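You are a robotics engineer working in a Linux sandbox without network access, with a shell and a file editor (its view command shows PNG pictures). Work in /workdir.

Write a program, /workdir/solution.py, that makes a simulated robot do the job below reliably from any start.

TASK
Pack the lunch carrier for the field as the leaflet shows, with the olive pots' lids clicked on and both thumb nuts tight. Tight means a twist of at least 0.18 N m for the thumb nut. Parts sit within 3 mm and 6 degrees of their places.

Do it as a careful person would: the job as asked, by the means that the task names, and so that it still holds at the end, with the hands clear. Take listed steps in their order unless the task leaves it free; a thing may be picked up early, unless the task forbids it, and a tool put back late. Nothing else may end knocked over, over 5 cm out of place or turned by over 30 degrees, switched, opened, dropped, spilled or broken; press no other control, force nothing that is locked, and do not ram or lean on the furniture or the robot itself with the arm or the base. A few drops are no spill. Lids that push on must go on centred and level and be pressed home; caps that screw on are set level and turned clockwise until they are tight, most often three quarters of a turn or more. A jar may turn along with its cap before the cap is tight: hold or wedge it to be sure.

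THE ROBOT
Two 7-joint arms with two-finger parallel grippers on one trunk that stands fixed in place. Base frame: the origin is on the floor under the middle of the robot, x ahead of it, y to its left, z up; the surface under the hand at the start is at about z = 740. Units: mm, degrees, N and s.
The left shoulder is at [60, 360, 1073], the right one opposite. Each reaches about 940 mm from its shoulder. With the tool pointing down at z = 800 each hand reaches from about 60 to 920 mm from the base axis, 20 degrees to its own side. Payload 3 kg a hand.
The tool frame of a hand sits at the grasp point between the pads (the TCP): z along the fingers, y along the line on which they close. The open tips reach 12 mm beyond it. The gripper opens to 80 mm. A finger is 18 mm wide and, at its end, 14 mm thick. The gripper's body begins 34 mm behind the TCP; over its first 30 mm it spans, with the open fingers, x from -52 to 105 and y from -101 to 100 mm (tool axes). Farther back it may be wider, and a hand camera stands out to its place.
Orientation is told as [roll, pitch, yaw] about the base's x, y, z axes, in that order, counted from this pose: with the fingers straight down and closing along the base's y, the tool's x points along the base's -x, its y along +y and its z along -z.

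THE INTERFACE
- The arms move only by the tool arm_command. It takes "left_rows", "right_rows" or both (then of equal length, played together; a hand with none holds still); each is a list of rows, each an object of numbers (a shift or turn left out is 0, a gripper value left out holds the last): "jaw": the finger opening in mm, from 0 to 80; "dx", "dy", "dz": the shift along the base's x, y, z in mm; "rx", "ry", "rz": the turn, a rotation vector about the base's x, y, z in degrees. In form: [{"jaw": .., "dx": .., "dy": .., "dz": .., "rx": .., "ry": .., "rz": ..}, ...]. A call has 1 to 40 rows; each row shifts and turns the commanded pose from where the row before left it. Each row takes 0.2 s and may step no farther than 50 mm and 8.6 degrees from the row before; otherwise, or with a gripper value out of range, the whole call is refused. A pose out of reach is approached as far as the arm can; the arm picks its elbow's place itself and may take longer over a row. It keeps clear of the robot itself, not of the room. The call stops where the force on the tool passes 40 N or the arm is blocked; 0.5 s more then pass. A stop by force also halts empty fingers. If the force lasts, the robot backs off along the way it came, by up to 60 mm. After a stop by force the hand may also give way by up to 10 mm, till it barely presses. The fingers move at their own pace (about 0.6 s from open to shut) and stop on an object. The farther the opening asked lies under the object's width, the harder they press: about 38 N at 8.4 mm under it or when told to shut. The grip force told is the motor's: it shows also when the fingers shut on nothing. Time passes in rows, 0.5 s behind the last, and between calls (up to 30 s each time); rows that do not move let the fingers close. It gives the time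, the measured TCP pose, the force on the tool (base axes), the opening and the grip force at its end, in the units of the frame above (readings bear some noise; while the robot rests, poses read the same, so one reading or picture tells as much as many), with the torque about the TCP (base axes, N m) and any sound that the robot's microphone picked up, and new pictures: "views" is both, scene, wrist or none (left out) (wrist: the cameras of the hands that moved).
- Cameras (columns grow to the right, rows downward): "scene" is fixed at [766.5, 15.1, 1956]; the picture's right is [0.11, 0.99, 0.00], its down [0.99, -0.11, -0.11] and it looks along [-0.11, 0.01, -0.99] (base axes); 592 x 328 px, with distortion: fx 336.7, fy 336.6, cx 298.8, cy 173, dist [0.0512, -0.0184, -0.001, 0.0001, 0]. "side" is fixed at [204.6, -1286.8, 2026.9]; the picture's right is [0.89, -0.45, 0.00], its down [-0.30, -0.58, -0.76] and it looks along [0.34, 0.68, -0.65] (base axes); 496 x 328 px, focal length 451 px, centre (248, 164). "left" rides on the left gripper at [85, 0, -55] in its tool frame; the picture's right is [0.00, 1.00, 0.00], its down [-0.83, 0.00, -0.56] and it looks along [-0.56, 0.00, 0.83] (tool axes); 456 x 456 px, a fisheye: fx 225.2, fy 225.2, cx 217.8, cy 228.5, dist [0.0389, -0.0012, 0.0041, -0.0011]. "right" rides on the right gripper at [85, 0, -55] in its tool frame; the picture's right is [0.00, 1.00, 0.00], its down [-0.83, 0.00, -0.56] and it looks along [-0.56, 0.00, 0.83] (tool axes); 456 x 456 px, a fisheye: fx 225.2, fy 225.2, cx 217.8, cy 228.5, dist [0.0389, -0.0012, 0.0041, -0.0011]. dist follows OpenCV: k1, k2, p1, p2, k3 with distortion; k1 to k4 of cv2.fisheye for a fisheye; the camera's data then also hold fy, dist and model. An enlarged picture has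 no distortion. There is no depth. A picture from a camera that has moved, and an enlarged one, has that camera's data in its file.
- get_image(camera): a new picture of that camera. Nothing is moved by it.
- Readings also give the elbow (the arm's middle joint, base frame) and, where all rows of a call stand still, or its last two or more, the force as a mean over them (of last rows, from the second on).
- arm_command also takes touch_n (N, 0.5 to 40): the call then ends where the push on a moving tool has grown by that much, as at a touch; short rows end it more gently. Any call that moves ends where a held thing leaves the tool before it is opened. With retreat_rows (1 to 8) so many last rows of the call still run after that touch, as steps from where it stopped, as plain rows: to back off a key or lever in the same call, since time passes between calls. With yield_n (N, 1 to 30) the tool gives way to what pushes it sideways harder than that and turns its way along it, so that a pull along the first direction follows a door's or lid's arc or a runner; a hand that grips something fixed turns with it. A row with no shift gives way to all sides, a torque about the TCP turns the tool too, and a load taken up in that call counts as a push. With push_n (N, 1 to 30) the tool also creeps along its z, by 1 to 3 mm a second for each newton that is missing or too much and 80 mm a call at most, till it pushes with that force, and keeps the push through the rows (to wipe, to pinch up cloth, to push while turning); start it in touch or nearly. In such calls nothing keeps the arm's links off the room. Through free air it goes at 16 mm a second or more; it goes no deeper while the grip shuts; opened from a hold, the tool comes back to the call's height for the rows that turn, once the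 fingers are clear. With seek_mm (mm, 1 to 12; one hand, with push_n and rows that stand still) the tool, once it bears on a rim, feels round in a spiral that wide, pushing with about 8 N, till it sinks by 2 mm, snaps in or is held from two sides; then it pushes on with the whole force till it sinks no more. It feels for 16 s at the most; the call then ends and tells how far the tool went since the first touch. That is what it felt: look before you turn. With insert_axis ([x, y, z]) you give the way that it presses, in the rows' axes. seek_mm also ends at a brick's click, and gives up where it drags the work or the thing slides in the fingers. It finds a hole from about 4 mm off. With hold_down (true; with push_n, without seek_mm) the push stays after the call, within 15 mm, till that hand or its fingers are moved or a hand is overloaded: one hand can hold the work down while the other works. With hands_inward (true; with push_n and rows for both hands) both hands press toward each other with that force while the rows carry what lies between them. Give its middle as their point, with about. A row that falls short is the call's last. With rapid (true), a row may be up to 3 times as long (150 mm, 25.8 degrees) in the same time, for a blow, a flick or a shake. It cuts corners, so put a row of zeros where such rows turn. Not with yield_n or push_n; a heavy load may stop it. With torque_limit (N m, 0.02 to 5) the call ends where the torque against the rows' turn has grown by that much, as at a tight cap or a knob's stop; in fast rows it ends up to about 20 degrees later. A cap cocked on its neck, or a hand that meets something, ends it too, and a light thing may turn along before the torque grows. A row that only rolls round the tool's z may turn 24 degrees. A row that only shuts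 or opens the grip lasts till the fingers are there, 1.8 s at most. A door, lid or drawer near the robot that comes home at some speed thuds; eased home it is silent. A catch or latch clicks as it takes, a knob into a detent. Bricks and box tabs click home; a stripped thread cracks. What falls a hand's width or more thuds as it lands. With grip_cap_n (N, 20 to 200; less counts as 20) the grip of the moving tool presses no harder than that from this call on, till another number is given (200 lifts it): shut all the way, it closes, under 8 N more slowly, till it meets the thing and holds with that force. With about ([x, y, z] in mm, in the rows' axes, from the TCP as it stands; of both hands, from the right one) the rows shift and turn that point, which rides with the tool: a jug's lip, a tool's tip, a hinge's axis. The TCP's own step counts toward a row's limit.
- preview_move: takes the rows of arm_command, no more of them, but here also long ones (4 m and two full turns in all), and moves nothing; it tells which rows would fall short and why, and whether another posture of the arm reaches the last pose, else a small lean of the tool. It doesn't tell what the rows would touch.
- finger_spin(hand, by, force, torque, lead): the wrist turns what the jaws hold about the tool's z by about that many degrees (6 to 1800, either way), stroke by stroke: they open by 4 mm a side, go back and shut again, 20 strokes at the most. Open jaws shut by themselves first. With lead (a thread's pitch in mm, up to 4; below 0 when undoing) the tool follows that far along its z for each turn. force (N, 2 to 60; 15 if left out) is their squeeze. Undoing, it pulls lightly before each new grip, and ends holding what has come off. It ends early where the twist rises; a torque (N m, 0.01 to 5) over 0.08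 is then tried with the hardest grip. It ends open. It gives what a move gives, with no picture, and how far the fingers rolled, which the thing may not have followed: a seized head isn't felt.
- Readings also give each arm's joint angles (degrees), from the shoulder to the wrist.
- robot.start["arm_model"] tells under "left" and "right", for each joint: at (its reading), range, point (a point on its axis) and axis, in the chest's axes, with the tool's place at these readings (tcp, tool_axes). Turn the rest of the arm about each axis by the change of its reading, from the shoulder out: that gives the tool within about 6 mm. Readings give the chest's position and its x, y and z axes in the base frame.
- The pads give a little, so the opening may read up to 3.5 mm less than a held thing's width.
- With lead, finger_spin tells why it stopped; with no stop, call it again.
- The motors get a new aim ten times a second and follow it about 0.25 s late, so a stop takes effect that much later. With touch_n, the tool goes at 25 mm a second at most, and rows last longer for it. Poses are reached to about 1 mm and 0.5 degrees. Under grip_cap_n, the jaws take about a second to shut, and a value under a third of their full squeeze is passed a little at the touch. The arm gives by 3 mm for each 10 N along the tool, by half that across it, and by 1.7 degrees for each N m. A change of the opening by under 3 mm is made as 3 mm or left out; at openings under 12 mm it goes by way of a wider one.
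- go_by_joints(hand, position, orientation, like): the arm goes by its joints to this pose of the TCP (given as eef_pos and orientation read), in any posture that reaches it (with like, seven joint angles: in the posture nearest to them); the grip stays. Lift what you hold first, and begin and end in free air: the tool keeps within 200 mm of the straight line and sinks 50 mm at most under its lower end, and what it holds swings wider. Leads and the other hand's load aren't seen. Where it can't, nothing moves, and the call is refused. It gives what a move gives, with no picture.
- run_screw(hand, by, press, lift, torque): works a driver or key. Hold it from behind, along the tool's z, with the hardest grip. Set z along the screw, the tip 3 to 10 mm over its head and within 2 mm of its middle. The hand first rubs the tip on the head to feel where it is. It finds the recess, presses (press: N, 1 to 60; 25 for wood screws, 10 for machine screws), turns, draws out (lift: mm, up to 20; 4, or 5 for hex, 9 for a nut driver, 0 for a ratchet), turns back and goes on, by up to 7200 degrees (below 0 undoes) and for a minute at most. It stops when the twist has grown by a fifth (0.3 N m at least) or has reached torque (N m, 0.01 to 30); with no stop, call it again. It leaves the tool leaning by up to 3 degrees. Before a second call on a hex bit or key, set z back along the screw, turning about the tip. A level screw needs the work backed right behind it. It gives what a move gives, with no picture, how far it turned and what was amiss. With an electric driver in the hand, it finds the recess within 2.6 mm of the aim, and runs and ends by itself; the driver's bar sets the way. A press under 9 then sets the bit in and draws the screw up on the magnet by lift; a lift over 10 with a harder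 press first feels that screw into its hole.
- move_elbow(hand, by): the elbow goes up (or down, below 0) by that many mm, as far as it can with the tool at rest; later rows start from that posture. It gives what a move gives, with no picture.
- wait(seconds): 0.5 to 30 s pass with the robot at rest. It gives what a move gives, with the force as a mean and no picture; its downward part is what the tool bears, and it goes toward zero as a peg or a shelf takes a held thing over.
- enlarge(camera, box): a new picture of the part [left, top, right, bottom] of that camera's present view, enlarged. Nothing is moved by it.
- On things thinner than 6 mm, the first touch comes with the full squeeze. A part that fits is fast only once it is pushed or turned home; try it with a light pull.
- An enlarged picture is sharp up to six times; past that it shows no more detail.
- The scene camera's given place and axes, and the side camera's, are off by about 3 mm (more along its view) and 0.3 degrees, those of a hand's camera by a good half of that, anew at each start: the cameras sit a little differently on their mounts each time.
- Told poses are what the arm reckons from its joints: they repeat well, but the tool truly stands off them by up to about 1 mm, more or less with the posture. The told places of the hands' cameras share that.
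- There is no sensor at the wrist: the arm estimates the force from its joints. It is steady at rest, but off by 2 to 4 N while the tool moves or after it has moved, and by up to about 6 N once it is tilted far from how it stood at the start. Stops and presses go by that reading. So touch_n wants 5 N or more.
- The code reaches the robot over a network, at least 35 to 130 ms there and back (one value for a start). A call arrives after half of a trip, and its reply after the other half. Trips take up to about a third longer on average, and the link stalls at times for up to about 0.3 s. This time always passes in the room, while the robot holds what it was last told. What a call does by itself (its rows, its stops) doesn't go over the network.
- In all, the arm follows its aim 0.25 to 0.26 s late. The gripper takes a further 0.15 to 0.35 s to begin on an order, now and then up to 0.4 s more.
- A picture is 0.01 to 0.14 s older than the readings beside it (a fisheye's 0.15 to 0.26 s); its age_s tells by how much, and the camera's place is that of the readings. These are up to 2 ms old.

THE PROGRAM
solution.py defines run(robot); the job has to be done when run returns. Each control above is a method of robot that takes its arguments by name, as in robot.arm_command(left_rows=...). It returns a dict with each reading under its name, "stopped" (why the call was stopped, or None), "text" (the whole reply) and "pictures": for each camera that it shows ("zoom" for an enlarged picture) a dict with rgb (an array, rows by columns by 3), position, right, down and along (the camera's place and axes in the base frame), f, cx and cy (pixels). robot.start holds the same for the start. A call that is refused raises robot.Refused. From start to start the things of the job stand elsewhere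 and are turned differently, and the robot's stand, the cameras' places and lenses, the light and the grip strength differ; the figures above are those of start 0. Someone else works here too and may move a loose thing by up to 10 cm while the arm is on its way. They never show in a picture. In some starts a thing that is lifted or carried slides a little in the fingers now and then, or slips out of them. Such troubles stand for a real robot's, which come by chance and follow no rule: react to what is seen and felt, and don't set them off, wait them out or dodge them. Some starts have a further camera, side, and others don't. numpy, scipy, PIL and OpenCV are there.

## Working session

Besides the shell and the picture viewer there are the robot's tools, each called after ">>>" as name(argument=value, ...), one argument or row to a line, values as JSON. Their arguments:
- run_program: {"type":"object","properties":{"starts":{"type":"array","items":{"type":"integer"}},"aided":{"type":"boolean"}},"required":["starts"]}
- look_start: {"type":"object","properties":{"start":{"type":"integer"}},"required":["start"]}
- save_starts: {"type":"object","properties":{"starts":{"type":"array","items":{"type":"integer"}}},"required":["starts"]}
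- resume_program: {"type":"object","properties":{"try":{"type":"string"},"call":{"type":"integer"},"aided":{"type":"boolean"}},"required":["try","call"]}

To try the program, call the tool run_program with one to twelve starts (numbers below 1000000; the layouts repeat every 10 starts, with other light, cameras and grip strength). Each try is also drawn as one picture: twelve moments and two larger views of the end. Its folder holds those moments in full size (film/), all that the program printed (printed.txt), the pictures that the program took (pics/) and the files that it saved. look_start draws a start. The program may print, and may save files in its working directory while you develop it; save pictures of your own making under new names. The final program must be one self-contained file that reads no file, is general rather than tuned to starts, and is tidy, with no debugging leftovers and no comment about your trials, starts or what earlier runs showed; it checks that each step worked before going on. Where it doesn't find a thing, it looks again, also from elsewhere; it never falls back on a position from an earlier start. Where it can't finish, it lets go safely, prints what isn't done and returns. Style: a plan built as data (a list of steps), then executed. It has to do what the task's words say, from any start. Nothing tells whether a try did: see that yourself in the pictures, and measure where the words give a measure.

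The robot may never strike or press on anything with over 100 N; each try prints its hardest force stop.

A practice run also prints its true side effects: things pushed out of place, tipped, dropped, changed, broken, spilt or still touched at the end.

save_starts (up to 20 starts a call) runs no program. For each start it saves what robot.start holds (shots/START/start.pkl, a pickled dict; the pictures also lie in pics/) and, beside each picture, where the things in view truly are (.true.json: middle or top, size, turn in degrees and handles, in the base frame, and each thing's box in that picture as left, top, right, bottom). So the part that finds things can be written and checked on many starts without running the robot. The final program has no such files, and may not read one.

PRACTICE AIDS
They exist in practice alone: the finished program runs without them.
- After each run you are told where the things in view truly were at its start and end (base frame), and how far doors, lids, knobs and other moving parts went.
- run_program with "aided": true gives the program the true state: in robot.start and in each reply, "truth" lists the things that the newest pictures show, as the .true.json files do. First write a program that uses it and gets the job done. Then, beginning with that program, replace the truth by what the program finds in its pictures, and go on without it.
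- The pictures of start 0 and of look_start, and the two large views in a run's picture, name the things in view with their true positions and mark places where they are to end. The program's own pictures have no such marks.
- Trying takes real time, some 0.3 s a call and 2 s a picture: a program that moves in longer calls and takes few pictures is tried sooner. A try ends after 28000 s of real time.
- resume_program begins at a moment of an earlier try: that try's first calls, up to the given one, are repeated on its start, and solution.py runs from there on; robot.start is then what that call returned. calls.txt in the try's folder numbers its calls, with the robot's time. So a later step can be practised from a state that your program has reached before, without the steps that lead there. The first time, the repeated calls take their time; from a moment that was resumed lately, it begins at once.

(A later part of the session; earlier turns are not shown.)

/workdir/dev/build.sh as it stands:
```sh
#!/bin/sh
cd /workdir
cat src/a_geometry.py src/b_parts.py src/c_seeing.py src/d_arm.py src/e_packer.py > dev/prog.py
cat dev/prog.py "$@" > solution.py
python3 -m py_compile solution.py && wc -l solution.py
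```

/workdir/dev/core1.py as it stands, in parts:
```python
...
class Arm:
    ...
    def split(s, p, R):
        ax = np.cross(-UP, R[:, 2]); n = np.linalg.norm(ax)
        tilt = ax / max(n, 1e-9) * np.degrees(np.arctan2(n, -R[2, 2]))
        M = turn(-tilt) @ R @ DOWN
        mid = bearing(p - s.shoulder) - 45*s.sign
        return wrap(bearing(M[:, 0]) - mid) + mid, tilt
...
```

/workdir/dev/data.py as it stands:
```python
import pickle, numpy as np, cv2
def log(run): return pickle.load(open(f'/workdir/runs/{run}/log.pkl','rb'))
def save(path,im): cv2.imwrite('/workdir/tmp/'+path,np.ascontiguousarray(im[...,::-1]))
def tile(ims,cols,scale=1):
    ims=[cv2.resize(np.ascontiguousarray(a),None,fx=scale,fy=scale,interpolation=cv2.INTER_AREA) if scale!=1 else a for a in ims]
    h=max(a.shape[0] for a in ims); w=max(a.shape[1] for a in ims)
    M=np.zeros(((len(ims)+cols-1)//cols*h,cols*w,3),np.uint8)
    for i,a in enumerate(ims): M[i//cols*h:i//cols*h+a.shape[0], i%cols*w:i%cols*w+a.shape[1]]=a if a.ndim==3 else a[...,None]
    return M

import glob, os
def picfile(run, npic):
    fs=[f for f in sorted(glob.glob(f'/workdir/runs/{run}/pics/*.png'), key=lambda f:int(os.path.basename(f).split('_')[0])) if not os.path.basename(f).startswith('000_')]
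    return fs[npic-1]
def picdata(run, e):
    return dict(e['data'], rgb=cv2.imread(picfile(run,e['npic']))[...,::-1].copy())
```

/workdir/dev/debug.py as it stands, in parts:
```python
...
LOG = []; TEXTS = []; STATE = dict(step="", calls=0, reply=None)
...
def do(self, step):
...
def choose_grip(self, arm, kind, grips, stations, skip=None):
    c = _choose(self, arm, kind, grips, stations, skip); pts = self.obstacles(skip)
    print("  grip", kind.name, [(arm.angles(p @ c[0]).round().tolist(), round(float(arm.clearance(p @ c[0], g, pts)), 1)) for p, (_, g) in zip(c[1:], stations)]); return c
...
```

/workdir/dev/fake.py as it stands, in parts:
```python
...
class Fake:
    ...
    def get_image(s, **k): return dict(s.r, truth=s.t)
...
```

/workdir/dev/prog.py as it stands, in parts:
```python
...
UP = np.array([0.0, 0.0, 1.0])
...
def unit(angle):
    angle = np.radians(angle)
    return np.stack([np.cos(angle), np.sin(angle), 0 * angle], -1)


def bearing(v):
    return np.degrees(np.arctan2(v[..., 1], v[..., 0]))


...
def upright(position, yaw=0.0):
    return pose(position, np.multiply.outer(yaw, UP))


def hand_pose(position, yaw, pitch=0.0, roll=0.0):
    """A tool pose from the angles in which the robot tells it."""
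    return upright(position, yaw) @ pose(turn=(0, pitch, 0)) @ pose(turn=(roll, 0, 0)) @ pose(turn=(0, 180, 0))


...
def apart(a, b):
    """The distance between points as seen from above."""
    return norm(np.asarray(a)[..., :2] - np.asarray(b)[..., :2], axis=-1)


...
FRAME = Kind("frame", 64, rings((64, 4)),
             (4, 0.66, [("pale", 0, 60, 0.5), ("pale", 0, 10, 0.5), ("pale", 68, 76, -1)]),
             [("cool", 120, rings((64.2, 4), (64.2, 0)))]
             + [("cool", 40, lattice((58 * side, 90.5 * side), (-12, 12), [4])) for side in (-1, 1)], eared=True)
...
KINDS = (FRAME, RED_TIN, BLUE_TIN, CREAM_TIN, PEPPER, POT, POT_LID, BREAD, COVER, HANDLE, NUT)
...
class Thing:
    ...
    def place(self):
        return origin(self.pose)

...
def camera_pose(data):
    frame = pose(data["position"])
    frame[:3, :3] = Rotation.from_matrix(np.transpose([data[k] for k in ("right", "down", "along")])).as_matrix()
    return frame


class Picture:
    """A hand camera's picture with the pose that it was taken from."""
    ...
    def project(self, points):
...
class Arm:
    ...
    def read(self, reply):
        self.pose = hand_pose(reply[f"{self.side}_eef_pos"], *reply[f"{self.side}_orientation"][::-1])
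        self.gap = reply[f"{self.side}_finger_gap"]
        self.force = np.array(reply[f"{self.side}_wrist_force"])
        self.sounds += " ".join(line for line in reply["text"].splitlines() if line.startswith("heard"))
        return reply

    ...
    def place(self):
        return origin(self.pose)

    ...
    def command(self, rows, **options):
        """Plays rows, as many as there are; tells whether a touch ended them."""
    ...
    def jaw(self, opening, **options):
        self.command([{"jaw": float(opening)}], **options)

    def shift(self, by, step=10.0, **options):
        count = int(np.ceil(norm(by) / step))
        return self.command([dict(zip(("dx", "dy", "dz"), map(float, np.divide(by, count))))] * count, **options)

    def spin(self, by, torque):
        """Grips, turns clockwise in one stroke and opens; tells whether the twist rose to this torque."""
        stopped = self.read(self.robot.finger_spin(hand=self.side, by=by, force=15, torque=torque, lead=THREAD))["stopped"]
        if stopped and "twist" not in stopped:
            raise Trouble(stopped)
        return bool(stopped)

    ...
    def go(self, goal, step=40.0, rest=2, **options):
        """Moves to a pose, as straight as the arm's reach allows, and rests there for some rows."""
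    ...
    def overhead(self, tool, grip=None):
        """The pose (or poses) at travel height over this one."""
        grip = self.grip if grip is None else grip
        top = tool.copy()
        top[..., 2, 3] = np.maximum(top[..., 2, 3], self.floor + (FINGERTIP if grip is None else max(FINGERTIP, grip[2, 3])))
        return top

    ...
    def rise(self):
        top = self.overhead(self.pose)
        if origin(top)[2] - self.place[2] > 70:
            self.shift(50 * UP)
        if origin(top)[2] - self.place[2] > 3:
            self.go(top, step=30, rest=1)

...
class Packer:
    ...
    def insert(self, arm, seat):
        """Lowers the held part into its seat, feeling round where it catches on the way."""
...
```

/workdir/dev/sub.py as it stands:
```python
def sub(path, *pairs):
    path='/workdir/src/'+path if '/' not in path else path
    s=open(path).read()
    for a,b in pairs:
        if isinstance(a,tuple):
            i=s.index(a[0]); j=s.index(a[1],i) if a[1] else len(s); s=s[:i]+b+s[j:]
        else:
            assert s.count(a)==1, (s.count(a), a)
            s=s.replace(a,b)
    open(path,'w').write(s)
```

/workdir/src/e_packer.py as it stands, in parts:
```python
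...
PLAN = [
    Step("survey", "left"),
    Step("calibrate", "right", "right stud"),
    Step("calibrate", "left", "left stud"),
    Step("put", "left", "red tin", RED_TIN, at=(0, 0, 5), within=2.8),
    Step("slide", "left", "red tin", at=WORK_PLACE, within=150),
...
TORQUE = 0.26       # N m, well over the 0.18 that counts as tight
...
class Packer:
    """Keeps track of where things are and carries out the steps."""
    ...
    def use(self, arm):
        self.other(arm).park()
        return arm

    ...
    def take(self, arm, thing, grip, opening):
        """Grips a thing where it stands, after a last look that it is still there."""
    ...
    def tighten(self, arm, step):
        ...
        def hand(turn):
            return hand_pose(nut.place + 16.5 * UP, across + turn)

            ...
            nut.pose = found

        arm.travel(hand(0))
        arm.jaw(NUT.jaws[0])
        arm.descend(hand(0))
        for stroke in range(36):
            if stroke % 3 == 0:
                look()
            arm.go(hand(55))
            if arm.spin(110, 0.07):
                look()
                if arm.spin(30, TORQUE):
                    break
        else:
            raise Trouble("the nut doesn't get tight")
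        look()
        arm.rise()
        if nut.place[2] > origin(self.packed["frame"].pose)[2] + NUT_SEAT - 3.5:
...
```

```bash
cd /workdir/dev && python3 - <<'E'
from sub import sub
sub('e_packer.py',('''            arm.go(hand(55))
            if arm.spin(110, 0.07):''','''            arm.go(hand(48))
            if arm.spin(96, TORQUE):'''))
E
cat > /workdir/dev/drops.py <<'E'

def _run(robot):
    p = Packer(robot); p.do(PLAN[0])
    rng = np.random.default_rng(int(robot.start["left_eef_pos"][0] * 1000))
    def truth():
        t = robot.get_image(camera="scene")["truth"]; return t["things"] if isinstance(t, dict) else t
    order = sorted(p.loose, key=lambda t: t.kind.radius)
    for arm in p.arms.values():
        p.use(arm)
        for thing in order:
            if (thing.place[1] > 0) != (arm.side == "left"): continue
            try:
                t = [o for o in truth() if apart(o["centre"], thing.place) < 12 and o["tilt"] < 5 and o["foot_top_z"][0] < 742]
                if not t: continue
                name = t[0]["name"]; thing.pose = upright(np.r_[t[0]["centre"][:2], 740], t[0]["yaw"])
                p.loose = [Thing(k, upright(np.r_[o["centre"][:2], 740], o["yaw"])) for o in truth() for k in KINDS if NAMES[k.name] == o["name"] and k is not FRAME and apart(o["centre"], thing.place) > 12]
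                grip, thing.pose = p.choose_grip(arm, thing.kind, thing.kind.grips, [(thing.pose, thing.kind.jaws[0])], thing)
                p.take(arm, thing, grip, thing.kind.jaws[0]); arm.grip = grip
                moving = rng.random() < 0.6
                kind = thing.kind
                if moving:
                    arm.rise(); way = 35 * unit(bearing(p.packed["frame"].place - arm.place))
                    arm.held = arm.grip = None
                    row = dict(dx=float(way[0]), dy=float(way[1])); back = dict(dx=-float(way[0]), dy=-float(way[1]))
                    arm.command([back] * 3 + [dict(dx=0.0)] * 2)
                    h = arm.place[2] - grip[2, 3] - 740
                    arm.command([dict(row, jaw=float(kind.jaws[3]))] + [row] * 3)
                else:
                    h = rng.uniform(40, 200); arm.shift(h * UP, 30); arm.held = arm.grip = None; arm.jaw(kind.jaws[3])
                arm.rise(); arm.go(arm.overhead(hand_pose((560, 330 * arm.sign, 1000), 0))); robot.wait(seconds=1.5)
                t = [o for o in truth() if o["name"] == name and not any(apart(o["centre"], l.place) < 3 for l in p.loose)]
                print("DROP", kind.name, "moving" if moving else "still", int(h), [(int(apart(o["centre"], thing.place)), o["tilt"], o["foot_top_z"][0]) for o in t])
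            except Trouble as e:
                print("  trouble", e); arm.held = arm.grip = None; arm.jaw(60); arm.rise()
    for arm in p.arms.values():
        p.use(arm)
        for x, y in ((740, 370), (740, 120), (620, 250)):
            arm.go(hand_pose((x, y * arm.sign, 1080), 0), rest=3)
            r = robot.get_image(camera=arm.side); d = r["pictures"][arm.side]
            LOG.append(dict(npic=STATE["npic"], name="view", camera=camera_pose(d), data={k: v for k, v in d.items() if k != "rgb"}, truth=r["truth"], axes=None))
    print("end")
NAMES = {"frame":"carrier frame","red tin":"red lunch tin","blue tin":"blue lunch tin","cream tin":"cream lunch tin","pepper":"stuffed pepper","olive pot":"olive pot","pot lid":"olive pot lid","bread":"sesame bread ring","carrier lid":"carrier lid","handle":"carrier handle","thumb nut":"thumb nut"}
E
cd /workdir && sed -i 's/\[-450:\]/[-200:]/' dev/debug.py && dev/build.sh dev/debug.py dev/drops.py
```

```text
1293 solution.py
```

>>> run_program(
  starts=[0,1,2,3,5,6],
  aided=true,
)

```text
start 0: the program ran to its end; ended at 493 s after 270 calls; force stops 0; side effects: lc handle was dropped, not set down; lc pot0 was dropped, not set down; lc simit was dropped, not set down; lc pot1 was dropped, not set down; lc tin1 was dropped, not set down; lc lid was dropped, not set down; picture: runs/027_start0/film.png
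truly, at the start (base frame, mm): carrier frame middle [810.0, 20.0, 835.0], turned -90.0 degrees; red lunch tin middle [911.0, 245.0, 767.0], turned -75.0 degrees; stuffed pepper middle [596.0, 341.0, 759.0], turned -81.0 degrees; stuffed pepper middle [594.0, 273.0, 759.0], turned -66.0 degrees; stuffed pepper middle [615.0, 200.0, 759.0], turned -50.0 degrees; stuffed pepper middle [697.0, 73.0, 759.0], turned -11.0 degrees; blue lunch tin middle [819.0, -183.0, 767.0], turned -94.0 degrees; olive pot middle [623.0, -159.0, 754.0], turned -91.0 degrees; olive pot middle [705.0, -142.0, 754.0], turned -98.0 degrees; cream lunch tin middle [784.0, 453.0, 767.0], turned 1.0 degrees; sesame bread ring middle [639.0, -29.0, 752.0], turned -78.0 degrees; carrier lid middle [821.0, -373.0, 751.0], turned -99.0 degrees; carrier handle middle [741.0, 219.0, 761.0], turned -64.0 degrees; olive pot lid middle [605.0, -294.0, 745.0], turned -93.0 degrees; olive pot lid middle [688.0, -289.0, 745.0], turned -112.0 degrees; thumb nut middle [607.0, -391.0, 746.0], turned -78.0 degrees
truly, at the end (base frame, mm): carrier frame middle [810.0, 20.0, 835.0], turned -90.0 degrees; red lunch tin middle [910.0, 249.0, 767.0], turned -80.0 degrees; stuffed pepper middle [596.0, 341.0, 759.0], turned -81.0 degrees; stuffed pepper middle [594.0, 273.0, 759.0], turned -66.0 degrees; stuffed pepper middle [614.0, 200.0, 759.0], turned -51.0 degrees; stuffed pepper middle [658.0, 90.0, 759.0], turned -11.0 degrees; blue lunch tin middle [817.0, -213.0, 767.0], turned -92.0 degrees; olive pot middle [599.0, -191.0, 754.0], turned -91.0 degrees; olive pot middle [689.0, -177.0, 754.0], turned -98.0 degrees; cream lunch tin middle [780.0, 452.0, 767.0], turned -2.0 degrees; sesame bread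 ring middle [612.0, -32.0, 752.0], turned -94.0 degrees; carrier lid middle [825.0, -408.0, 751.0], turned -99.0 degrees; carrier handle middle [706.0, 202.0, 749.0], turned -64.0 degrees; olive pot lid middle [604.0, -295.0, 745.0], turned -93.0 degrees; olive pot lid middle [718.0, -220.0, 745.0], turned 0.0 degrees; thumb nut middle [607.0, -391.0, 746.0], turned -69.0 degrees
d moving 205 [(81, 180, 740.0)]
DROP pot lid still 156 [(1, 0, 740.0)]
DROP bread moving 205 [(27, 0, 740.0)]
DROP blue tin moving 206 [(30, 0, 740.0)]
DROP carrier lid moving 206 [(35, 0, 740.0)]
end
calls 270 real 619 clock None

start 1: the program ran to its end; ended at 478 s after 258 calls; force stops 0; side effects: lc handle was dropped, not set down; lc tin0 was dropped, not set down; lc simit was dropped, not set down; lc tin2 was dropped, not set down; lc lid was dropped, not set down; lc tin1 was dropped, not set down; picture: runs/027_start1/film.png
truly, at the start (base frame, mm): carrier frame middle [792.0, 19.0, 835.0], turned -90.0 degrees; red lunch tin middle [891.0, 228.0, 767.0], turned -90.0 degrees; stuffed pepper middle [709.0, 301.0, 759.0], turned -55.0 degrees; stuffed pepper middle [635.0, 285.0, 759.0], turned -104.0 degrees; stuffed pepper middle [582.0, 211.0, 759.0], turned -40.0 degrees; stuffed pepper middle [634.0, 97.0, 759.0], turned -32.0 degrees; blue lunch tin middle [819.0, -190.0, 767.0], turned -90.0 degrees; olive pot middle [635.0, -177.0, 754.0], turned -87.0 degrees; olive pot middle [704.0, -181.0, 754.0], turned -94.0 degrees; cream lunch tin middle [806.0, 446.0, 767.0], turned 20.0 degrees; sesame bread ring middle [646.0, -71.0, 752.0], turned -86.0 degrees; carrier lid middle [854.0, -396.0, 751.0], turned -79.0 degrees; carrier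 handle middle [700.0, 140.0, 761.0], turned -90.0 degrees; olive pot lid middle [611.0, -271.0, 745.0], turned -55.0 degrees; olive pot lid middle [703.0, -259.0, 745.0], turned -94.0 degrees; thumb nut middle [607.0, -344.0, 746.0], turned -110.0 degrees
truly, at the end (base frame, mm): carrier frame middle [792.0, 19.0, 835.0], turned -90.0 degrees; red lunch tin middle [893.0, 267.0, 767.0], turned -91.0 degrees; stuffed pepper middle [700.0, 331.0, 759.0], turned -55.0 degrees; stuffed pepper middle [597.0, 352.0, 759.0], turned -104.0 degrees; stuffed pepper middle [582.0, 212.0, 759.0], turned -40.0 degrees; stuffed pepper middle [634.0, 98.0, 759.0], turned -32.0 degrees; blue lunch tin middle [821.0, -235.0, 767.0], turned -100.0 degrees; olive pot middle [646.0, -172.0, 754.0], turned -112.0 degrees; olive pot middle [739.0, -105.0, 764.0], turned -60.0 degrees; cream lunch tin middle [799.0, 479.0, 767.0], turned 7.0 degrees; sesame bread ring middle [599.0, -97.0, 752.0], turned -95.0 degrees; carrier lid middle [859.0, -451.0, 751.0], turned -79.0 degrees; carrier handle middle [674.0, 168.0, 761.0], turned -90.0 degrees; olive pot lid middle [595.0, -302.0, 745.0], turned -56.0 degrees; olive pot lid middle [735.0, -298.0, 745.0], turned -108.0 degrees; thumb nut middle [580.0, -399.0, 746.0], turned -111.0 degrees
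, 0, 740.0), (83, 90, 736.0)]
DROP pot lid moving 205 [(34, 0, 740.0)]
DROP bread moving 205 [(53, 0, 740.0)]
DROP blue tin moving 205 [(45, 0, 740.0)]
DROP carrier lid moving 206 [(55, 0, 740.0)]
end
calls 258 real 606 clock None

start 2: the program ran to its end; ended at 485 s after 256 calls; force stops 0; side effects: lc tin0 was dropped, not set down; lc simit was dropped, not set down; lc handle was dropped, not set down; lc tin1 was dropped, not set down; lc tin2 was dropped, not set down; lc pot1 was dropped, not set down; picture: runs/027_start2/film.png
truly, at the start (base frame, mm): carrier frame middle [810.0, 20.0, 835.0], turned -90.0 degrees; red lunch tin middle [852.0, 233.0, 767.0], turned -81.0 degrees; stuffed pepper middle [609.0, 353.0, 759.0], turned -105.0 degrees; stuffed pepper middle [620.0, 273.0, 759.0], turned -85.0 degrees; stuffed pepper middle [611.0, 205.0, 759.0], turned -53.0 degrees; stuffed pepper middle [591.0, 97.0, 759.0], turned -62.0 degrees; blue lunch tin middle [821.0, -187.0, 767.0], turned -95.0 degrees; olive pot middle [598.0, -140.0, 754.0], turned -92.0 degrees; olive pot middle [667.0, -187.0, 754.0], turned -102.0 degrees; cream lunch tin middle [800.0, 452.0, 767.0], turned 24.0 degrees; sesame bread ring middle [618.0, -17.0, 752.0], turned -77.0 degrees; carrier lid middle [832.0, -388.0, 751.0], turned -102.0 degrees; carrier handle middle [710.0, 165.0, 761.0], turned -95.0 degrees; olive pot lid middle [585.0, -273.0, 745.0], turned -94.0 degrees; olive pot lid middle [667.0, -280.0, 745.0], turned -76.0 degrees; thumb nut middle [614.0, -369.0, 746.0], turned -107.0 degrees
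truly, at the end (base frame, mm): carrier frame middle [810.0, 20.0, 835.0], turned -90.0 degrees; red lunch tin middle [847.0, 239.0, 767.0], turned -84.0 degrees; stuffed pepper middle [590.0, 387.0, 759.0], turned -106.0 degrees; stuffed pepper middle [620.0, 273.0, 759.0], turned -85.0 degrees; stuffed pepper middle [569.0, 218.0, 760.0], turned -148.0 degrees; stuffed pepper middle [591.0, 97.0, 759.0], turned -62.0 degrees; blue lunch tin middle [811.0, -239.0, 767.0], turned -98.0 degrees; olive pot middle [598.0, -140.0, 754.0], turned -92.0 degrees; olive pot middle [668.0, -186.0, 754.0], turned -102.0 degrees; cream lunch tin middle [801.0, 481.0, 767.0], turned 21.0 degrees; sesame bread ring middle [616.0, -13.0, 752.0], turned -82.0 degrees; carrier lid middle [837.0, -468.0, 751.0], turned -103.0 degrees; carrier handle middle [689.0, 195.0, 761.0], turned -95.0 degrees; olive pot lid middle [557.0, -312.0, 745.0], turned -94.0 degrees; olive pot lid middle [641.0, -330.0, 745.0], turned -75.0 degrees; thumb nut middle [583.0, -436.0, 746.0], turned -108.0 degrees
lid moving 206 [(56, 0, 740.0)]
DROP pot lid moving 205 [(48, 0, 740.0)]
DROP bread still 146 [(4, 0, 740.0)]
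DROP blue tin moving 206 [(54, 0, 740.0)]
DROP carrier lid moving 205 [(80, 0, 740.0)]
end
calls 256 real 607 clock None

start 3: the program ran to its end; ended at 470 s after 257 calls; force stops 0; side effects: lc pot1 was dropped, not set down; lc pot0 was dropped, not set down; lc simit was dropped, not set down; lc handle was dropped, not set down; lc tin0 was dropped, not set down; lc lid was dropped, not set down; picture: runs/027_start3/film.png
truly, at the start (base frame, mm): carrier frame middle [810.0, 20.0, 835.0], turned -90.0 degrees; red lunch tin middle [816.0, 222.0, 767.0], turned -88.0 degrees; stuffed pepper middle [666.0, 391.0, 759.0], turned -69.0 degrees; stuffed pepper middle [604.0, 282.0, 759.0], turned -31.0 degrees; stuffed pepper middle [696.0, 285.0, 759.0], turned -55.0 degrees; stuffed pepper middle [610.0, 135.0, 759.0], turned -61.0 degrees; blue lunch tin middle [819.0, -182.0, 767.0], turned -88.0 degrees; olive pot middle [620.0, -208.0, 754.0], turned -96.0 degrees; olive pot middle [697.0, -189.0, 754.0], turned -96.0 degrees; cream lunch tin middle [815.0, 455.0, 767.0], turned 8.0 degrees; sesame bread ring middle [658.0, -61.0, 752.0], turned -60.0 degrees; carrier lid middle [838.0, -392.0, 751.0], turned -87.0 degrees; carrier handle middle [683.0, 135.0, 761.0], turned -95.0 degrees; olive pot lid middle [603.0, -310.0, 745.0], turned -98.0 degrees; olive pot lid middle [684.0, -292.0, 745.0], turned -83.0 degrees; thumb nut middle [637.0, -426.0, 746.0], turned -122.0 degrees
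truly, at the end (base frame, mm): carrier frame middle [810.0, 20.0, 835.0], turned -90.0 degrees; red lunch tin middle [801.0, 283.0, 767.0], turned -86.0 degrees; stuffed pepper middle [645.0, 442.0, 759.0], turned -70.0 degrees; stuffed pepper middle [604.0, 281.0, 759.0], turned -31.0 degrees; stuffed pepper middle [697.0, 285.0, 759.0], turned -54.0 degrees; stuffed pepper middle [556.0, 167.0, 759.0], turned -61.0 degrees; blue lunch tin middle [821.0, -184.0, 767.0], turned -90.0 degrees; olive pot middle [611.0, -220.0, 754.0], turned -96.0 degrees; olive pot middle [675.0, -233.0, 754.0], turned -96.0 degrees; cream lunch tin middle [867.0, 517.0, 767.0], turned 8.0 degrees; sesame bread ring middle [659.0, -63.0, 752.0], turned -70.0 degrees; carrier lid middle [835.0, -419.0, 751.0], turned -87.0 degrees; carrier handle middle [712.0, 206.0, 749.0], turned -47.0 degrees; olive pot lid middle [575.0, -357.0, 745.0], turned -98.0 degrees; olive pot lid middle [687.0, -285.0, 745.0], turned -56.0 degrees; thumb nut middle [637.0, -426.0, 746.0], turned -120.0 degrees
 pot lid still 72 [(7, 0, 740.0)]
DROP pot lid moving 205 [(54, 0, 740.0)]
DROP bread still 149 [(2, 0, 740.0)]
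DROP blue tin still 103 [(2, 0, 740.0)]
DROP carrier lid moving 206 [(27, 0, 740.0)]
end
calls 257 real 593 clock None

start 5: the program ran to its end; ended at 451 s after 244 calls; force stops 1, the hardest at 40 N; side effects: lc tin0 was dropped, not set down; lc pot0 was dropped, not set down; lc tin2 was dropped, not set down; lc pot1 was dropped, not set down; lc simit was dropped, not set down; picture: runs/027_start5/film.png
truly, at the start (base frame, mm): carrier frame middle [810.0, 20.0, 835.0], turned -90.0 degrees; red lunch tin middle [846.0, 258.0, 767.0], turned -85.0 degrees; stuffed pepper middle [630.0, 368.0, 759.0], turned -96.0 degrees; stuffed pepper middle [600.0, 299.0, 759.0], turned -102.0 degrees; stuffed pepper middle [692.0, 299.0, 759.0], turned -72.0 degrees; stuffed pepper middle [630.0, 137.0, 759.0], turned -48.0 degrees; blue lunch tin middle [848.0, -185.0, 767.0], turned -88.0 degrees; olive pot middle [631.0, -198.0, 754.0], turned -91.0 degrees; olive pot middle [732.0, -204.0, 754.0], turned -107.0 degrees; cream lunch tin middle [789.0, 454.0, 767.0], turned 10.0 degrees; sesame bread ring middle [660.0, -50.0, 752.0], turned -105.0 degrees; carrier lid middle [802.0, -393.0, 751.0], turned -89.0 degrees; carrier handle middle [700.0, 131.0, 761.0], turned -81.0 degrees; olive pot lid middle [599.0, -290.0, 745.0], turned -99.0 degrees; olive pot lid middle [688.0, -298.0, 745.0], turned -89.0 degrees; thumb nut middle [635.0, -412.0, 746.0], turned -109.0 degrees
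truly, at the end (base frame, mm): carrier frame middle [810.0, 20.0, 835.0], turned -90.0 degrees; red lunch tin middle [843.0, 293.0, 767.0], turned -86.0 degrees; stuffed pepper middle [610.0, 396.0, 759.0], turned -96.0 degrees; stuffed pepper middle [556.0, 362.0, 759.0], turned -102.0 degrees; stuffed pepper middle [672.0, 360.0, 759.0], turned -74.0 degrees; stuffed pepper middle [630.0, 138.0, 759.0], turned -48.0 degrees; blue lunch tin middle [849.0, -188.0, 767.0], turned -84.0 degrees; olive pot middle [631.0, -198.0, 754.0], turned -91.0 degrees; olive pot middle [759.0, -205.0, 754.0], turned -90.0 degrees; cream lunch tin middle [779.0, 455.0, 767.0], turned 1.0 degrees; sesame bread ring middle [629.0, -69.0, 752.0], turned -97.0 degrees; carrier lid middle [801.0, -393.0, 751.0], turned -89.0 degrees; carrier handle middle [720.0, 178.0, 761.0], turned -82.0 degrees; olive pot lid middle [557.0, -354.0, 745.0], turned -98.0 degrees; olive pot lid middle [696.0, -355.0, 745.0], turned -88.0 degrees; thumb nut middle [635.0, -410.0, 746.0], turned -117.0 degrees
live pot still 170 [(0, 0, 740.0)]
DROP pot lid moving 206 [(76, 0, 740.0)]
DROP bread moving 206 [(36, 0, 740.0)]
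DROP blue tin still 107 [(3, 0, 740.0)]
DROP carrier lid still 43 [(1, 0, 740.0)]
end
calls 244 real 565 clock None

start 6: the program ran to its end; ended at 494 s after 260 calls; force stops 0; side effects: lc handle was dropped, not set down; lc pot0 was dropped, not set down; lc simit was dropped, not set down; lc tin1 was dropped, not set down; lc lid was dropped, not set down; lc pot1 was dropped, not set down; picture: runs/027_start6/film.png
truly, at the start (base frame, mm): carrier frame middle [810.0, 20.0, 835.0], turned -90.0 degrees; red lunch tin middle [823.0, 232.0, 767.0], turned -88.0 degrees; stuffed pepper middle [689.0, 281.0, 759.0], turned -82.0 degrees; stuffed pepper middle [598.0, 270.0, 759.0], turned -71.0 degrees; stuffed pepper middle [592.0, 199.0, 759.0], turned -43.0 degrees; stuffed pepper middle [601.0, 98.0, 759.0], turned -9.0 degrees; blue lunch tin middle [851.0, -192.0, 767.0], turned -89.0 degrees; olive pot middle [604.0, -209.0, 754.0], turned -86.0 degrees; olive pot middle [700.0, -206.0, 754.0], turned -87.0 degrees; cream lunch tin middle [859.0, 417.0, 767.0], turned 3.0 degrees; sesame bread ring middle [634.0, -65.0, 752.0], turned -72.0 degrees; carrier lid middle [824.0, -415.0, 751.0], turned -99.0 degrees; carrier handle middle [699.0, 127.0, 761.0], turned -78.0 degrees; olive pot lid middle [615.0, -280.0, 745.0], turned -90.0 degrees; olive pot lid middle [704.0, -290.0, 745.0], turned -83.0 degrees; thumb nut middle [696.0, -414.0, 746.0], turned -97.0 degrees
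truly, at the end (base frame, mm): carrier frame middle [810.0, 20.0, 835.0], turned -90.0 degrees; red lunch tin middle [824.0, 237.0, 767.0], turned -93.0 degrees; stuffed pepper middle [663.0, 337.0, 759.0], turned -83.0 degrees; stuffed pepper middle [580.0, 293.0, 759.0], turned -71.0 degrees; stuffed pepper middle [592.0, 199.0, 759.0], turned -43.0 degrees; stuffed pepper middle [531.0, 122.0, 759.0], turned -10.0 degrees; blue lunch tin middle [843.0, -223.0, 767.0], turned -94.0 degrees; olive pot middle [576.0, -239.0, 754.0], turned -86.0 degrees; olive pot middle [691.0, -231.0, 754.0], turned -86.0 degrees; cream lunch tin middle [854.0, 417.0, 767.0], turned -1.0 degrees; sesame bread ring middle [633.0, -66.0, 752.0], turned -68.0 degrees; carrier lid middle [824.0, -450.0, 751.0], turned -98.0 degrees; carrier handle middle [697.0, 157.0, 749.0], turned -73.0 degrees; olive pot lid middle [583.0, -329.0, 745.0], turned -90.0 degrees; olive pot lid middle [726.0, -273.0, 745.0], turned 33.0 degrees; thumb nut middle [696.0, -414.0, 746.0], turned -97.0 degrees
d moving 205 [(27, 180, 740.0)]
DROP pot lid moving 205 [(58, 0, 740.0)]
DROP bread still 129 [(1, 0, 740.0)]
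DROP blue tin moving 206 [(32, 0, 740.0)]
DROP carrier lid moving 206 [(35, 0, 740.0)]
end
calls 260 real 615 clock None
```

```bash
cd /workdir && cat runs/027_*/dbg.txt | grep "^DROP" | python3 -c "
import sys,re,collections
D=collections.defaultdict(list)
for l in sys.stdin:
    m=re.match(r'DROP (.*) (moving|still) (\d+) (.*)',l); v=eval(m[4])
    D[m[1]].append(m[2][0]+(m[3] if m[2]=='still' else '')+':'+('/'.join(str(x[1]) for x in v) or '?'))
for k,v in D.items(): print(k,' '.join(v))
"; grep -h "trouble" runs/027_*/dbg.txt | cut -c1-150
```

```text
handle s153:98 m:0 m:0 m:98 m:98
pepper m:0 s152:0 s41:0 s58:0 s154:0 s146:0 m:0 m:0 s142:89 s176:0 s175:0 m:0 m:0 s174:0 s157:0 m:0 s174:0 m:0/0 m:0 m:0 m:0 s133:0 m:0 m:0
red tin s42:0 m:0 s175:0 m:0 m:0 s69:0
cream tin s82:0 m:0 m:0 s148:0 s103:0
thumb nut s100:0 m:0 m:0 s86:0 s60:0 s88:0
olive pot m:0 m:0 s76:0 m:0/90 s180:0 s163:0 m:0 s185:0 m:0 s170:0 m:0 m:0
pot lid m:180 s156:0 m:0 m:0 m:0 s72:0 m:0 m:0 m:180 m:0
bread m:0 m:0 s146:0 s149:0 m:0 s129:0
blue tin m:0 m:0 m:0 s103:0 s107:0 m:0
carrier lid m:0 m:0 m:0 m:0 s43:0 m:0
  trouble something is in the way
  trouble something is in the way
```

```bash
cd /workdir && python3 - <<'E'
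import sys; sys.path.insert(0,'dev')
from data import *
L={e['npic']:e for e in log('024_start28')}
t=L[34]['truth']; t=t['things'] if isinstance(t,dict) else t
print([o for o in t if 'red' in o['name'] or 'frame' in o['name']])
ims=[cv2.resize(cv2.imread(picfile('024_start28',n))[...,::-1],(400,400),interpolation=cv2.INTER_AREA) for n in (34,35,38)]
for run,want in (('027_start0','handle'),('027_start2','pepper'),('027_start1','olive pot'),('027_start6','pot lid'),('027_start6','handle')):
    best=None
    for e in log(run):
        if e['name']!='view': continue
        t=e['truth']; t=t['things'] if isinstance(t,dict) else t
        for o in t:
            if want in o['name'] and o['tilt']>45:
                d=np.linalg.norm(np.array(o['centre'][:2])-e['camera'][:2,3])
                if best is None or d<best[0]: best=(d,e,o)
    d,e,o=best; print(run,o)
    a=cv2.imread(picfile(run,e['npic']))[...,::-1]; b=o['box']; c=((b[0]+b[2])//2,(b[1]+b[3])//2); h=max(40,max(b[2]-b[0],b[3]-b[1])//2+15)
    ims.append(cv2.resize(cv2.getRectSubPix(a.copy(),(2*h,2*h),c),(400,400),interpolation=cv2.INTER_CUBIC))
save('m.png',tile(ims,4))
E
python3 - <<'E'
import re,glob,collections
C=collections.defaultdict(list)
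for f in sorted(glob.glob('/workdir/runs/024_*/dbg.txt')):
    for blk in open(f).read().split('\n== ')[1:]:
        name=blk.split(' (')[0]
        if not name.startswith('put'): continue
        v=[float(x) for x in re.findall(r'lowered: left (-?[\d.]+)',blk)]
        if len(v)>1 and 'left nut' not in name: print(f[-15:-8],name,v)
E
```

```text
[{'name': 'carrier frame', 'centre': [810.0, 20.0, 835.0], 'size': [182.0, 128.0, 190.0], 'yaw': -90.0, 'tilt': 0, 'foot_top_z': [740.0, 930.0]}, {'name': 'red lunch tin', 'centre': [810.0, 18.0, 889.0], 'size': [181.0, 133.0, 54.0], 'yaw': -90.0, 'tilt': 9, 'foot_top_z': [846.0, 932.0]}]
027_start0 {'name': 'carrier handle', 'centre': [706.0, 202.0, 749.0], 'size': [182.0, 24.0, 42.0], 'yaw': -64.0, 'tilt': 98, 'foot_top_z': [735.0, 764.0]}
start23 put near right pepper [0.1, 0.4]
start23 put right pot's lid [2.4, 0.8]
start24 put bread [-0.1, -0.5]
start26 put left pot's lid [3.5, 0.6]
start29 put blue tin [79.4, 0.4]
start29 put right pot's lid [3.5, 3.7, 7.6, 4.3, 3.0, 7.0, 3.9, 8.6, 6.9, 2.9, 8.4, 4.3, 7.7, 7.4, 2.5, 3.4, 2.6, 0.4]
start29 put cream tin [32.5, 0.1]Traceback (most recent call last):
  File "<stdin>", line 17, in <module>
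KeyError: 'box'
```

View /workdir/tmp/m.png

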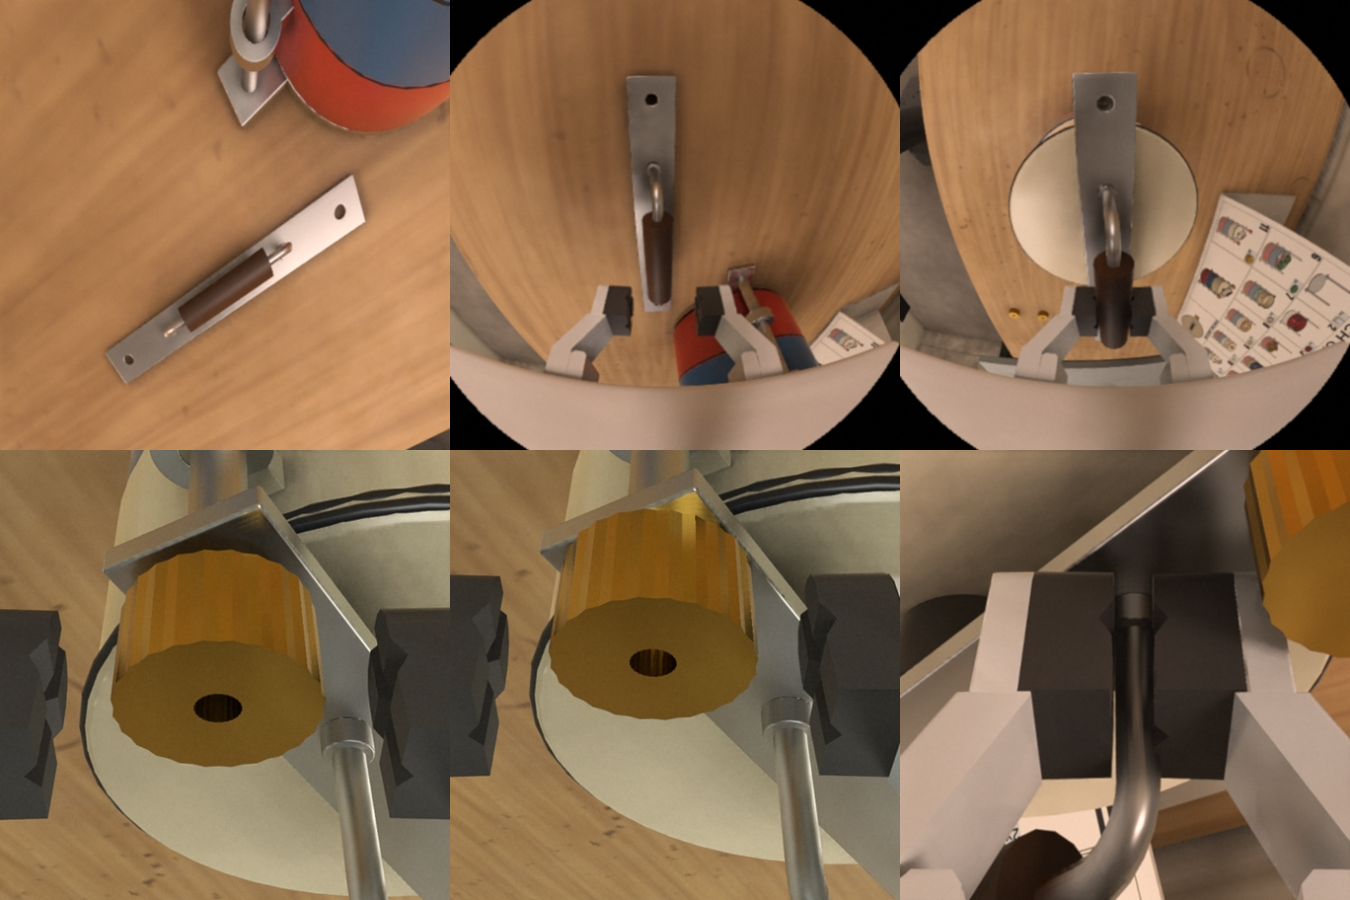

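```bash
cd /workdir && cat > tmp/t.py <<'E'
import sys; sys.path.insert(0,'/workdir/dev')
from data import *; from prog import *
ims=[cv2.resize(cv2.imread(picfile('024_start28',n))[...,::-1],(360,360),interpolation=cv2.INTER_AREA) for n in (34,35,38)]
for run,want in (('027_start0','handle'),('027_start2','pepper'),('027_start1','olive pot'),('027_start6','pot lid'),('027_start6','handle')):
    best=None
    for e in log(run):
        if e['name']!='view': continue
        t=e['truth']; t=t['things'] if isinstance(t,dict) else t
        for o in t:
            if want in o['name'] and o['tilt']>45:
                d=np.linalg.norm(np.array(o['centre'][:2])-e['camera'][:2,3])
                if best is None or d<best[0]: best=(d,e,o)
    d,e,o=best; print(run,e['npic'],o)
    D=picdata(run,e); c=Picture(D,e['camera']).project(o['centre']); h=75 if want=='handle' else 35
    ims.append(cv2.resize(cv2.getRectSubPix(D['rgb'],(2*h,2*h),tuple(map(float,c))),(360,360),interpolation=cv2.INTER_CUBIC))
save('m.png',tile(ims,4))
E
python3 tmp/t.py; sed -n "/== put right pot's lid/,/== put cream/p" runs/024_start29/dbg.txt | grep -v "hand pot\|stop:" | sed 's/yaw [-0-9.]* d \[[^]]*\]//' | cut -c1-140 | awk 'NR<9 || NR>20'
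```

```text
027_start0 54 {'name': 'carrier handle', 'centre': [706.0, 202.0, 749.0], 'size': [182.0, 24.0, 42.0], 'yaw': -64.0, 'tilt': 98, 'foot_top_z': [735.0, 764.0]}
027_start2 55 {'name': 'stuffed pepper', 'centre': [569.0, 218.0, 760.0], 'size': [41.0, 41.0, 38.0], 'yaw': -148.0, 'tilt': 89, 'foot_top_z': [733.0, 788.0]}
027_start1 55 {'name': 'olive pot', 'centre': [739.0, -105.0, 764.0], 'size': [48.0, 48.0, 28.0], 'yaw': -60.0, 'tilt': 90, 'foot_top_z': [736.0, 792.0]}
027_start6 56 {'name': 'olive pot lid', 'centre': [726.0, -273.0, 745.0], 'size': [56.0, 56.0, 10.0], 'yaw': 33.0, 'tilt': 180, 'foot_top_z': [740.0, 750.0]}
027_start6 54 {'name': 'carrier handle', 'centre': [697.0, 157.0, 749.0], 'size': [182.0, 24.0, 42.0], 'yaw': -73.0, 'tilt': 98, 'foot_top_z': [735.0, 764.0]}
== put right pot's lid (move 286)
  #395 p108 fit olive pot 0.92 at [763.  -29.5 802. ]  | err [ 1.  -1.5  0. ] yaw -59.0 tilt 0
  #398 p110 fit pot lid 0.79 at [ 600.7 -293.6  740. ]  | err [ 0.7 -0.6  0. ] yaw -57.0 tilt 0
  grip pot lid [([-77.0, -10.0, 0.0], 2.0), ([-95.0, -10.0, 0.0], 46.1)]
  #402 p111 fit pot lid 0.68 at [ 600.6 -293.1  740. ]  | err [ 0.6 -0.1  0. ] yaw -57.0 tilt 0
  lowered: left 3.5 side [0.3 0.6] F [-1.5  0.2  0.5] gap 52.9
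  lowered: left 3.7 side [0.1 0.3] F [-2.1  0.4  1.8] gap 52.9
  lowered: left 7.6 side [0.  0.1] F [-2.1  0.9  0.1] gap 52.9
  grip pot lid [([60.0, -10.0, 0.0], 17.1)]
  lowered: left 2.5 side [ 0.6 -0.2] F [-1.3  2.3  0.3] gap 52.9
  #514 p127 fit pot lid 0.24 at [759.2 -27.3 824. ]  | err [-1.8 -0.3 22. ] yaw -60.0 tilt 0
  #516 p128 fit stud 0.56 at [758.6  81.1 740. ] 
  #518 p129 fit stud 0.54 at [765.3 -76.8 740. ] 
  #520 p130 fit pot lid 0.28 at [765.1 -28.9 824. ]  | err [ 4.1 -1.9 22. ] yaw -60.0 tilt 0
  #522 p131 fit olive pot 0.92 at [762.1 -28.5 802. ]  | err [ 1.1 -1.5 -0. ] yaw -60.0 tilt 0
  #524 p132 fit stud 0.55 at [758.6  81.1 740. ] 
  #526 p133 fit stud 0.54 at [765.6 -76.7 740. ] 
  #529 p135 fit pot lid 0.79 at [ 795. -159.  740.]  | err [ 1. -1.  0.] yaw 105.0 tilt 0
  grip pot lid [([-77.0, -15.0, 0.0], 2.9), ([35.0, -15.0, 0.0], 12.4)]
  #533 p136 fit pot lid 0.70 at [ 794.6 -159.4  740. ]  | err [ 0.6 -1.4  0. ] yaw 105.0 tilt 0
  lowered: left 3.4 side [0.5 0.4] F [-1.   0.5 -0.8] gap 53.6
  lowered: left 2.6 side [0.4 0.3] F [-1.4  2.5 -1.3] gap 53.6
  lowered: left 0.4 side [0.3 0.2] F [-1.6  2.1  0.4] gap 53.4
  #561 p141 fit pot lid 0.81 at [762.3 -27.6 824. ]  | err [ 0.3 -0.6 -0. ] yaw -6.0 tilt 0
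== press right pot's lid (move 420)
  grip pot lid [([123.0, -0.0, 0.0], 6.1)]
  lowered: left 1.5 side [-0.7 -0.3] F [-1.6  0.6  1.4] gap 0.0
    heard: snap
== put cream tin (move 434)
```

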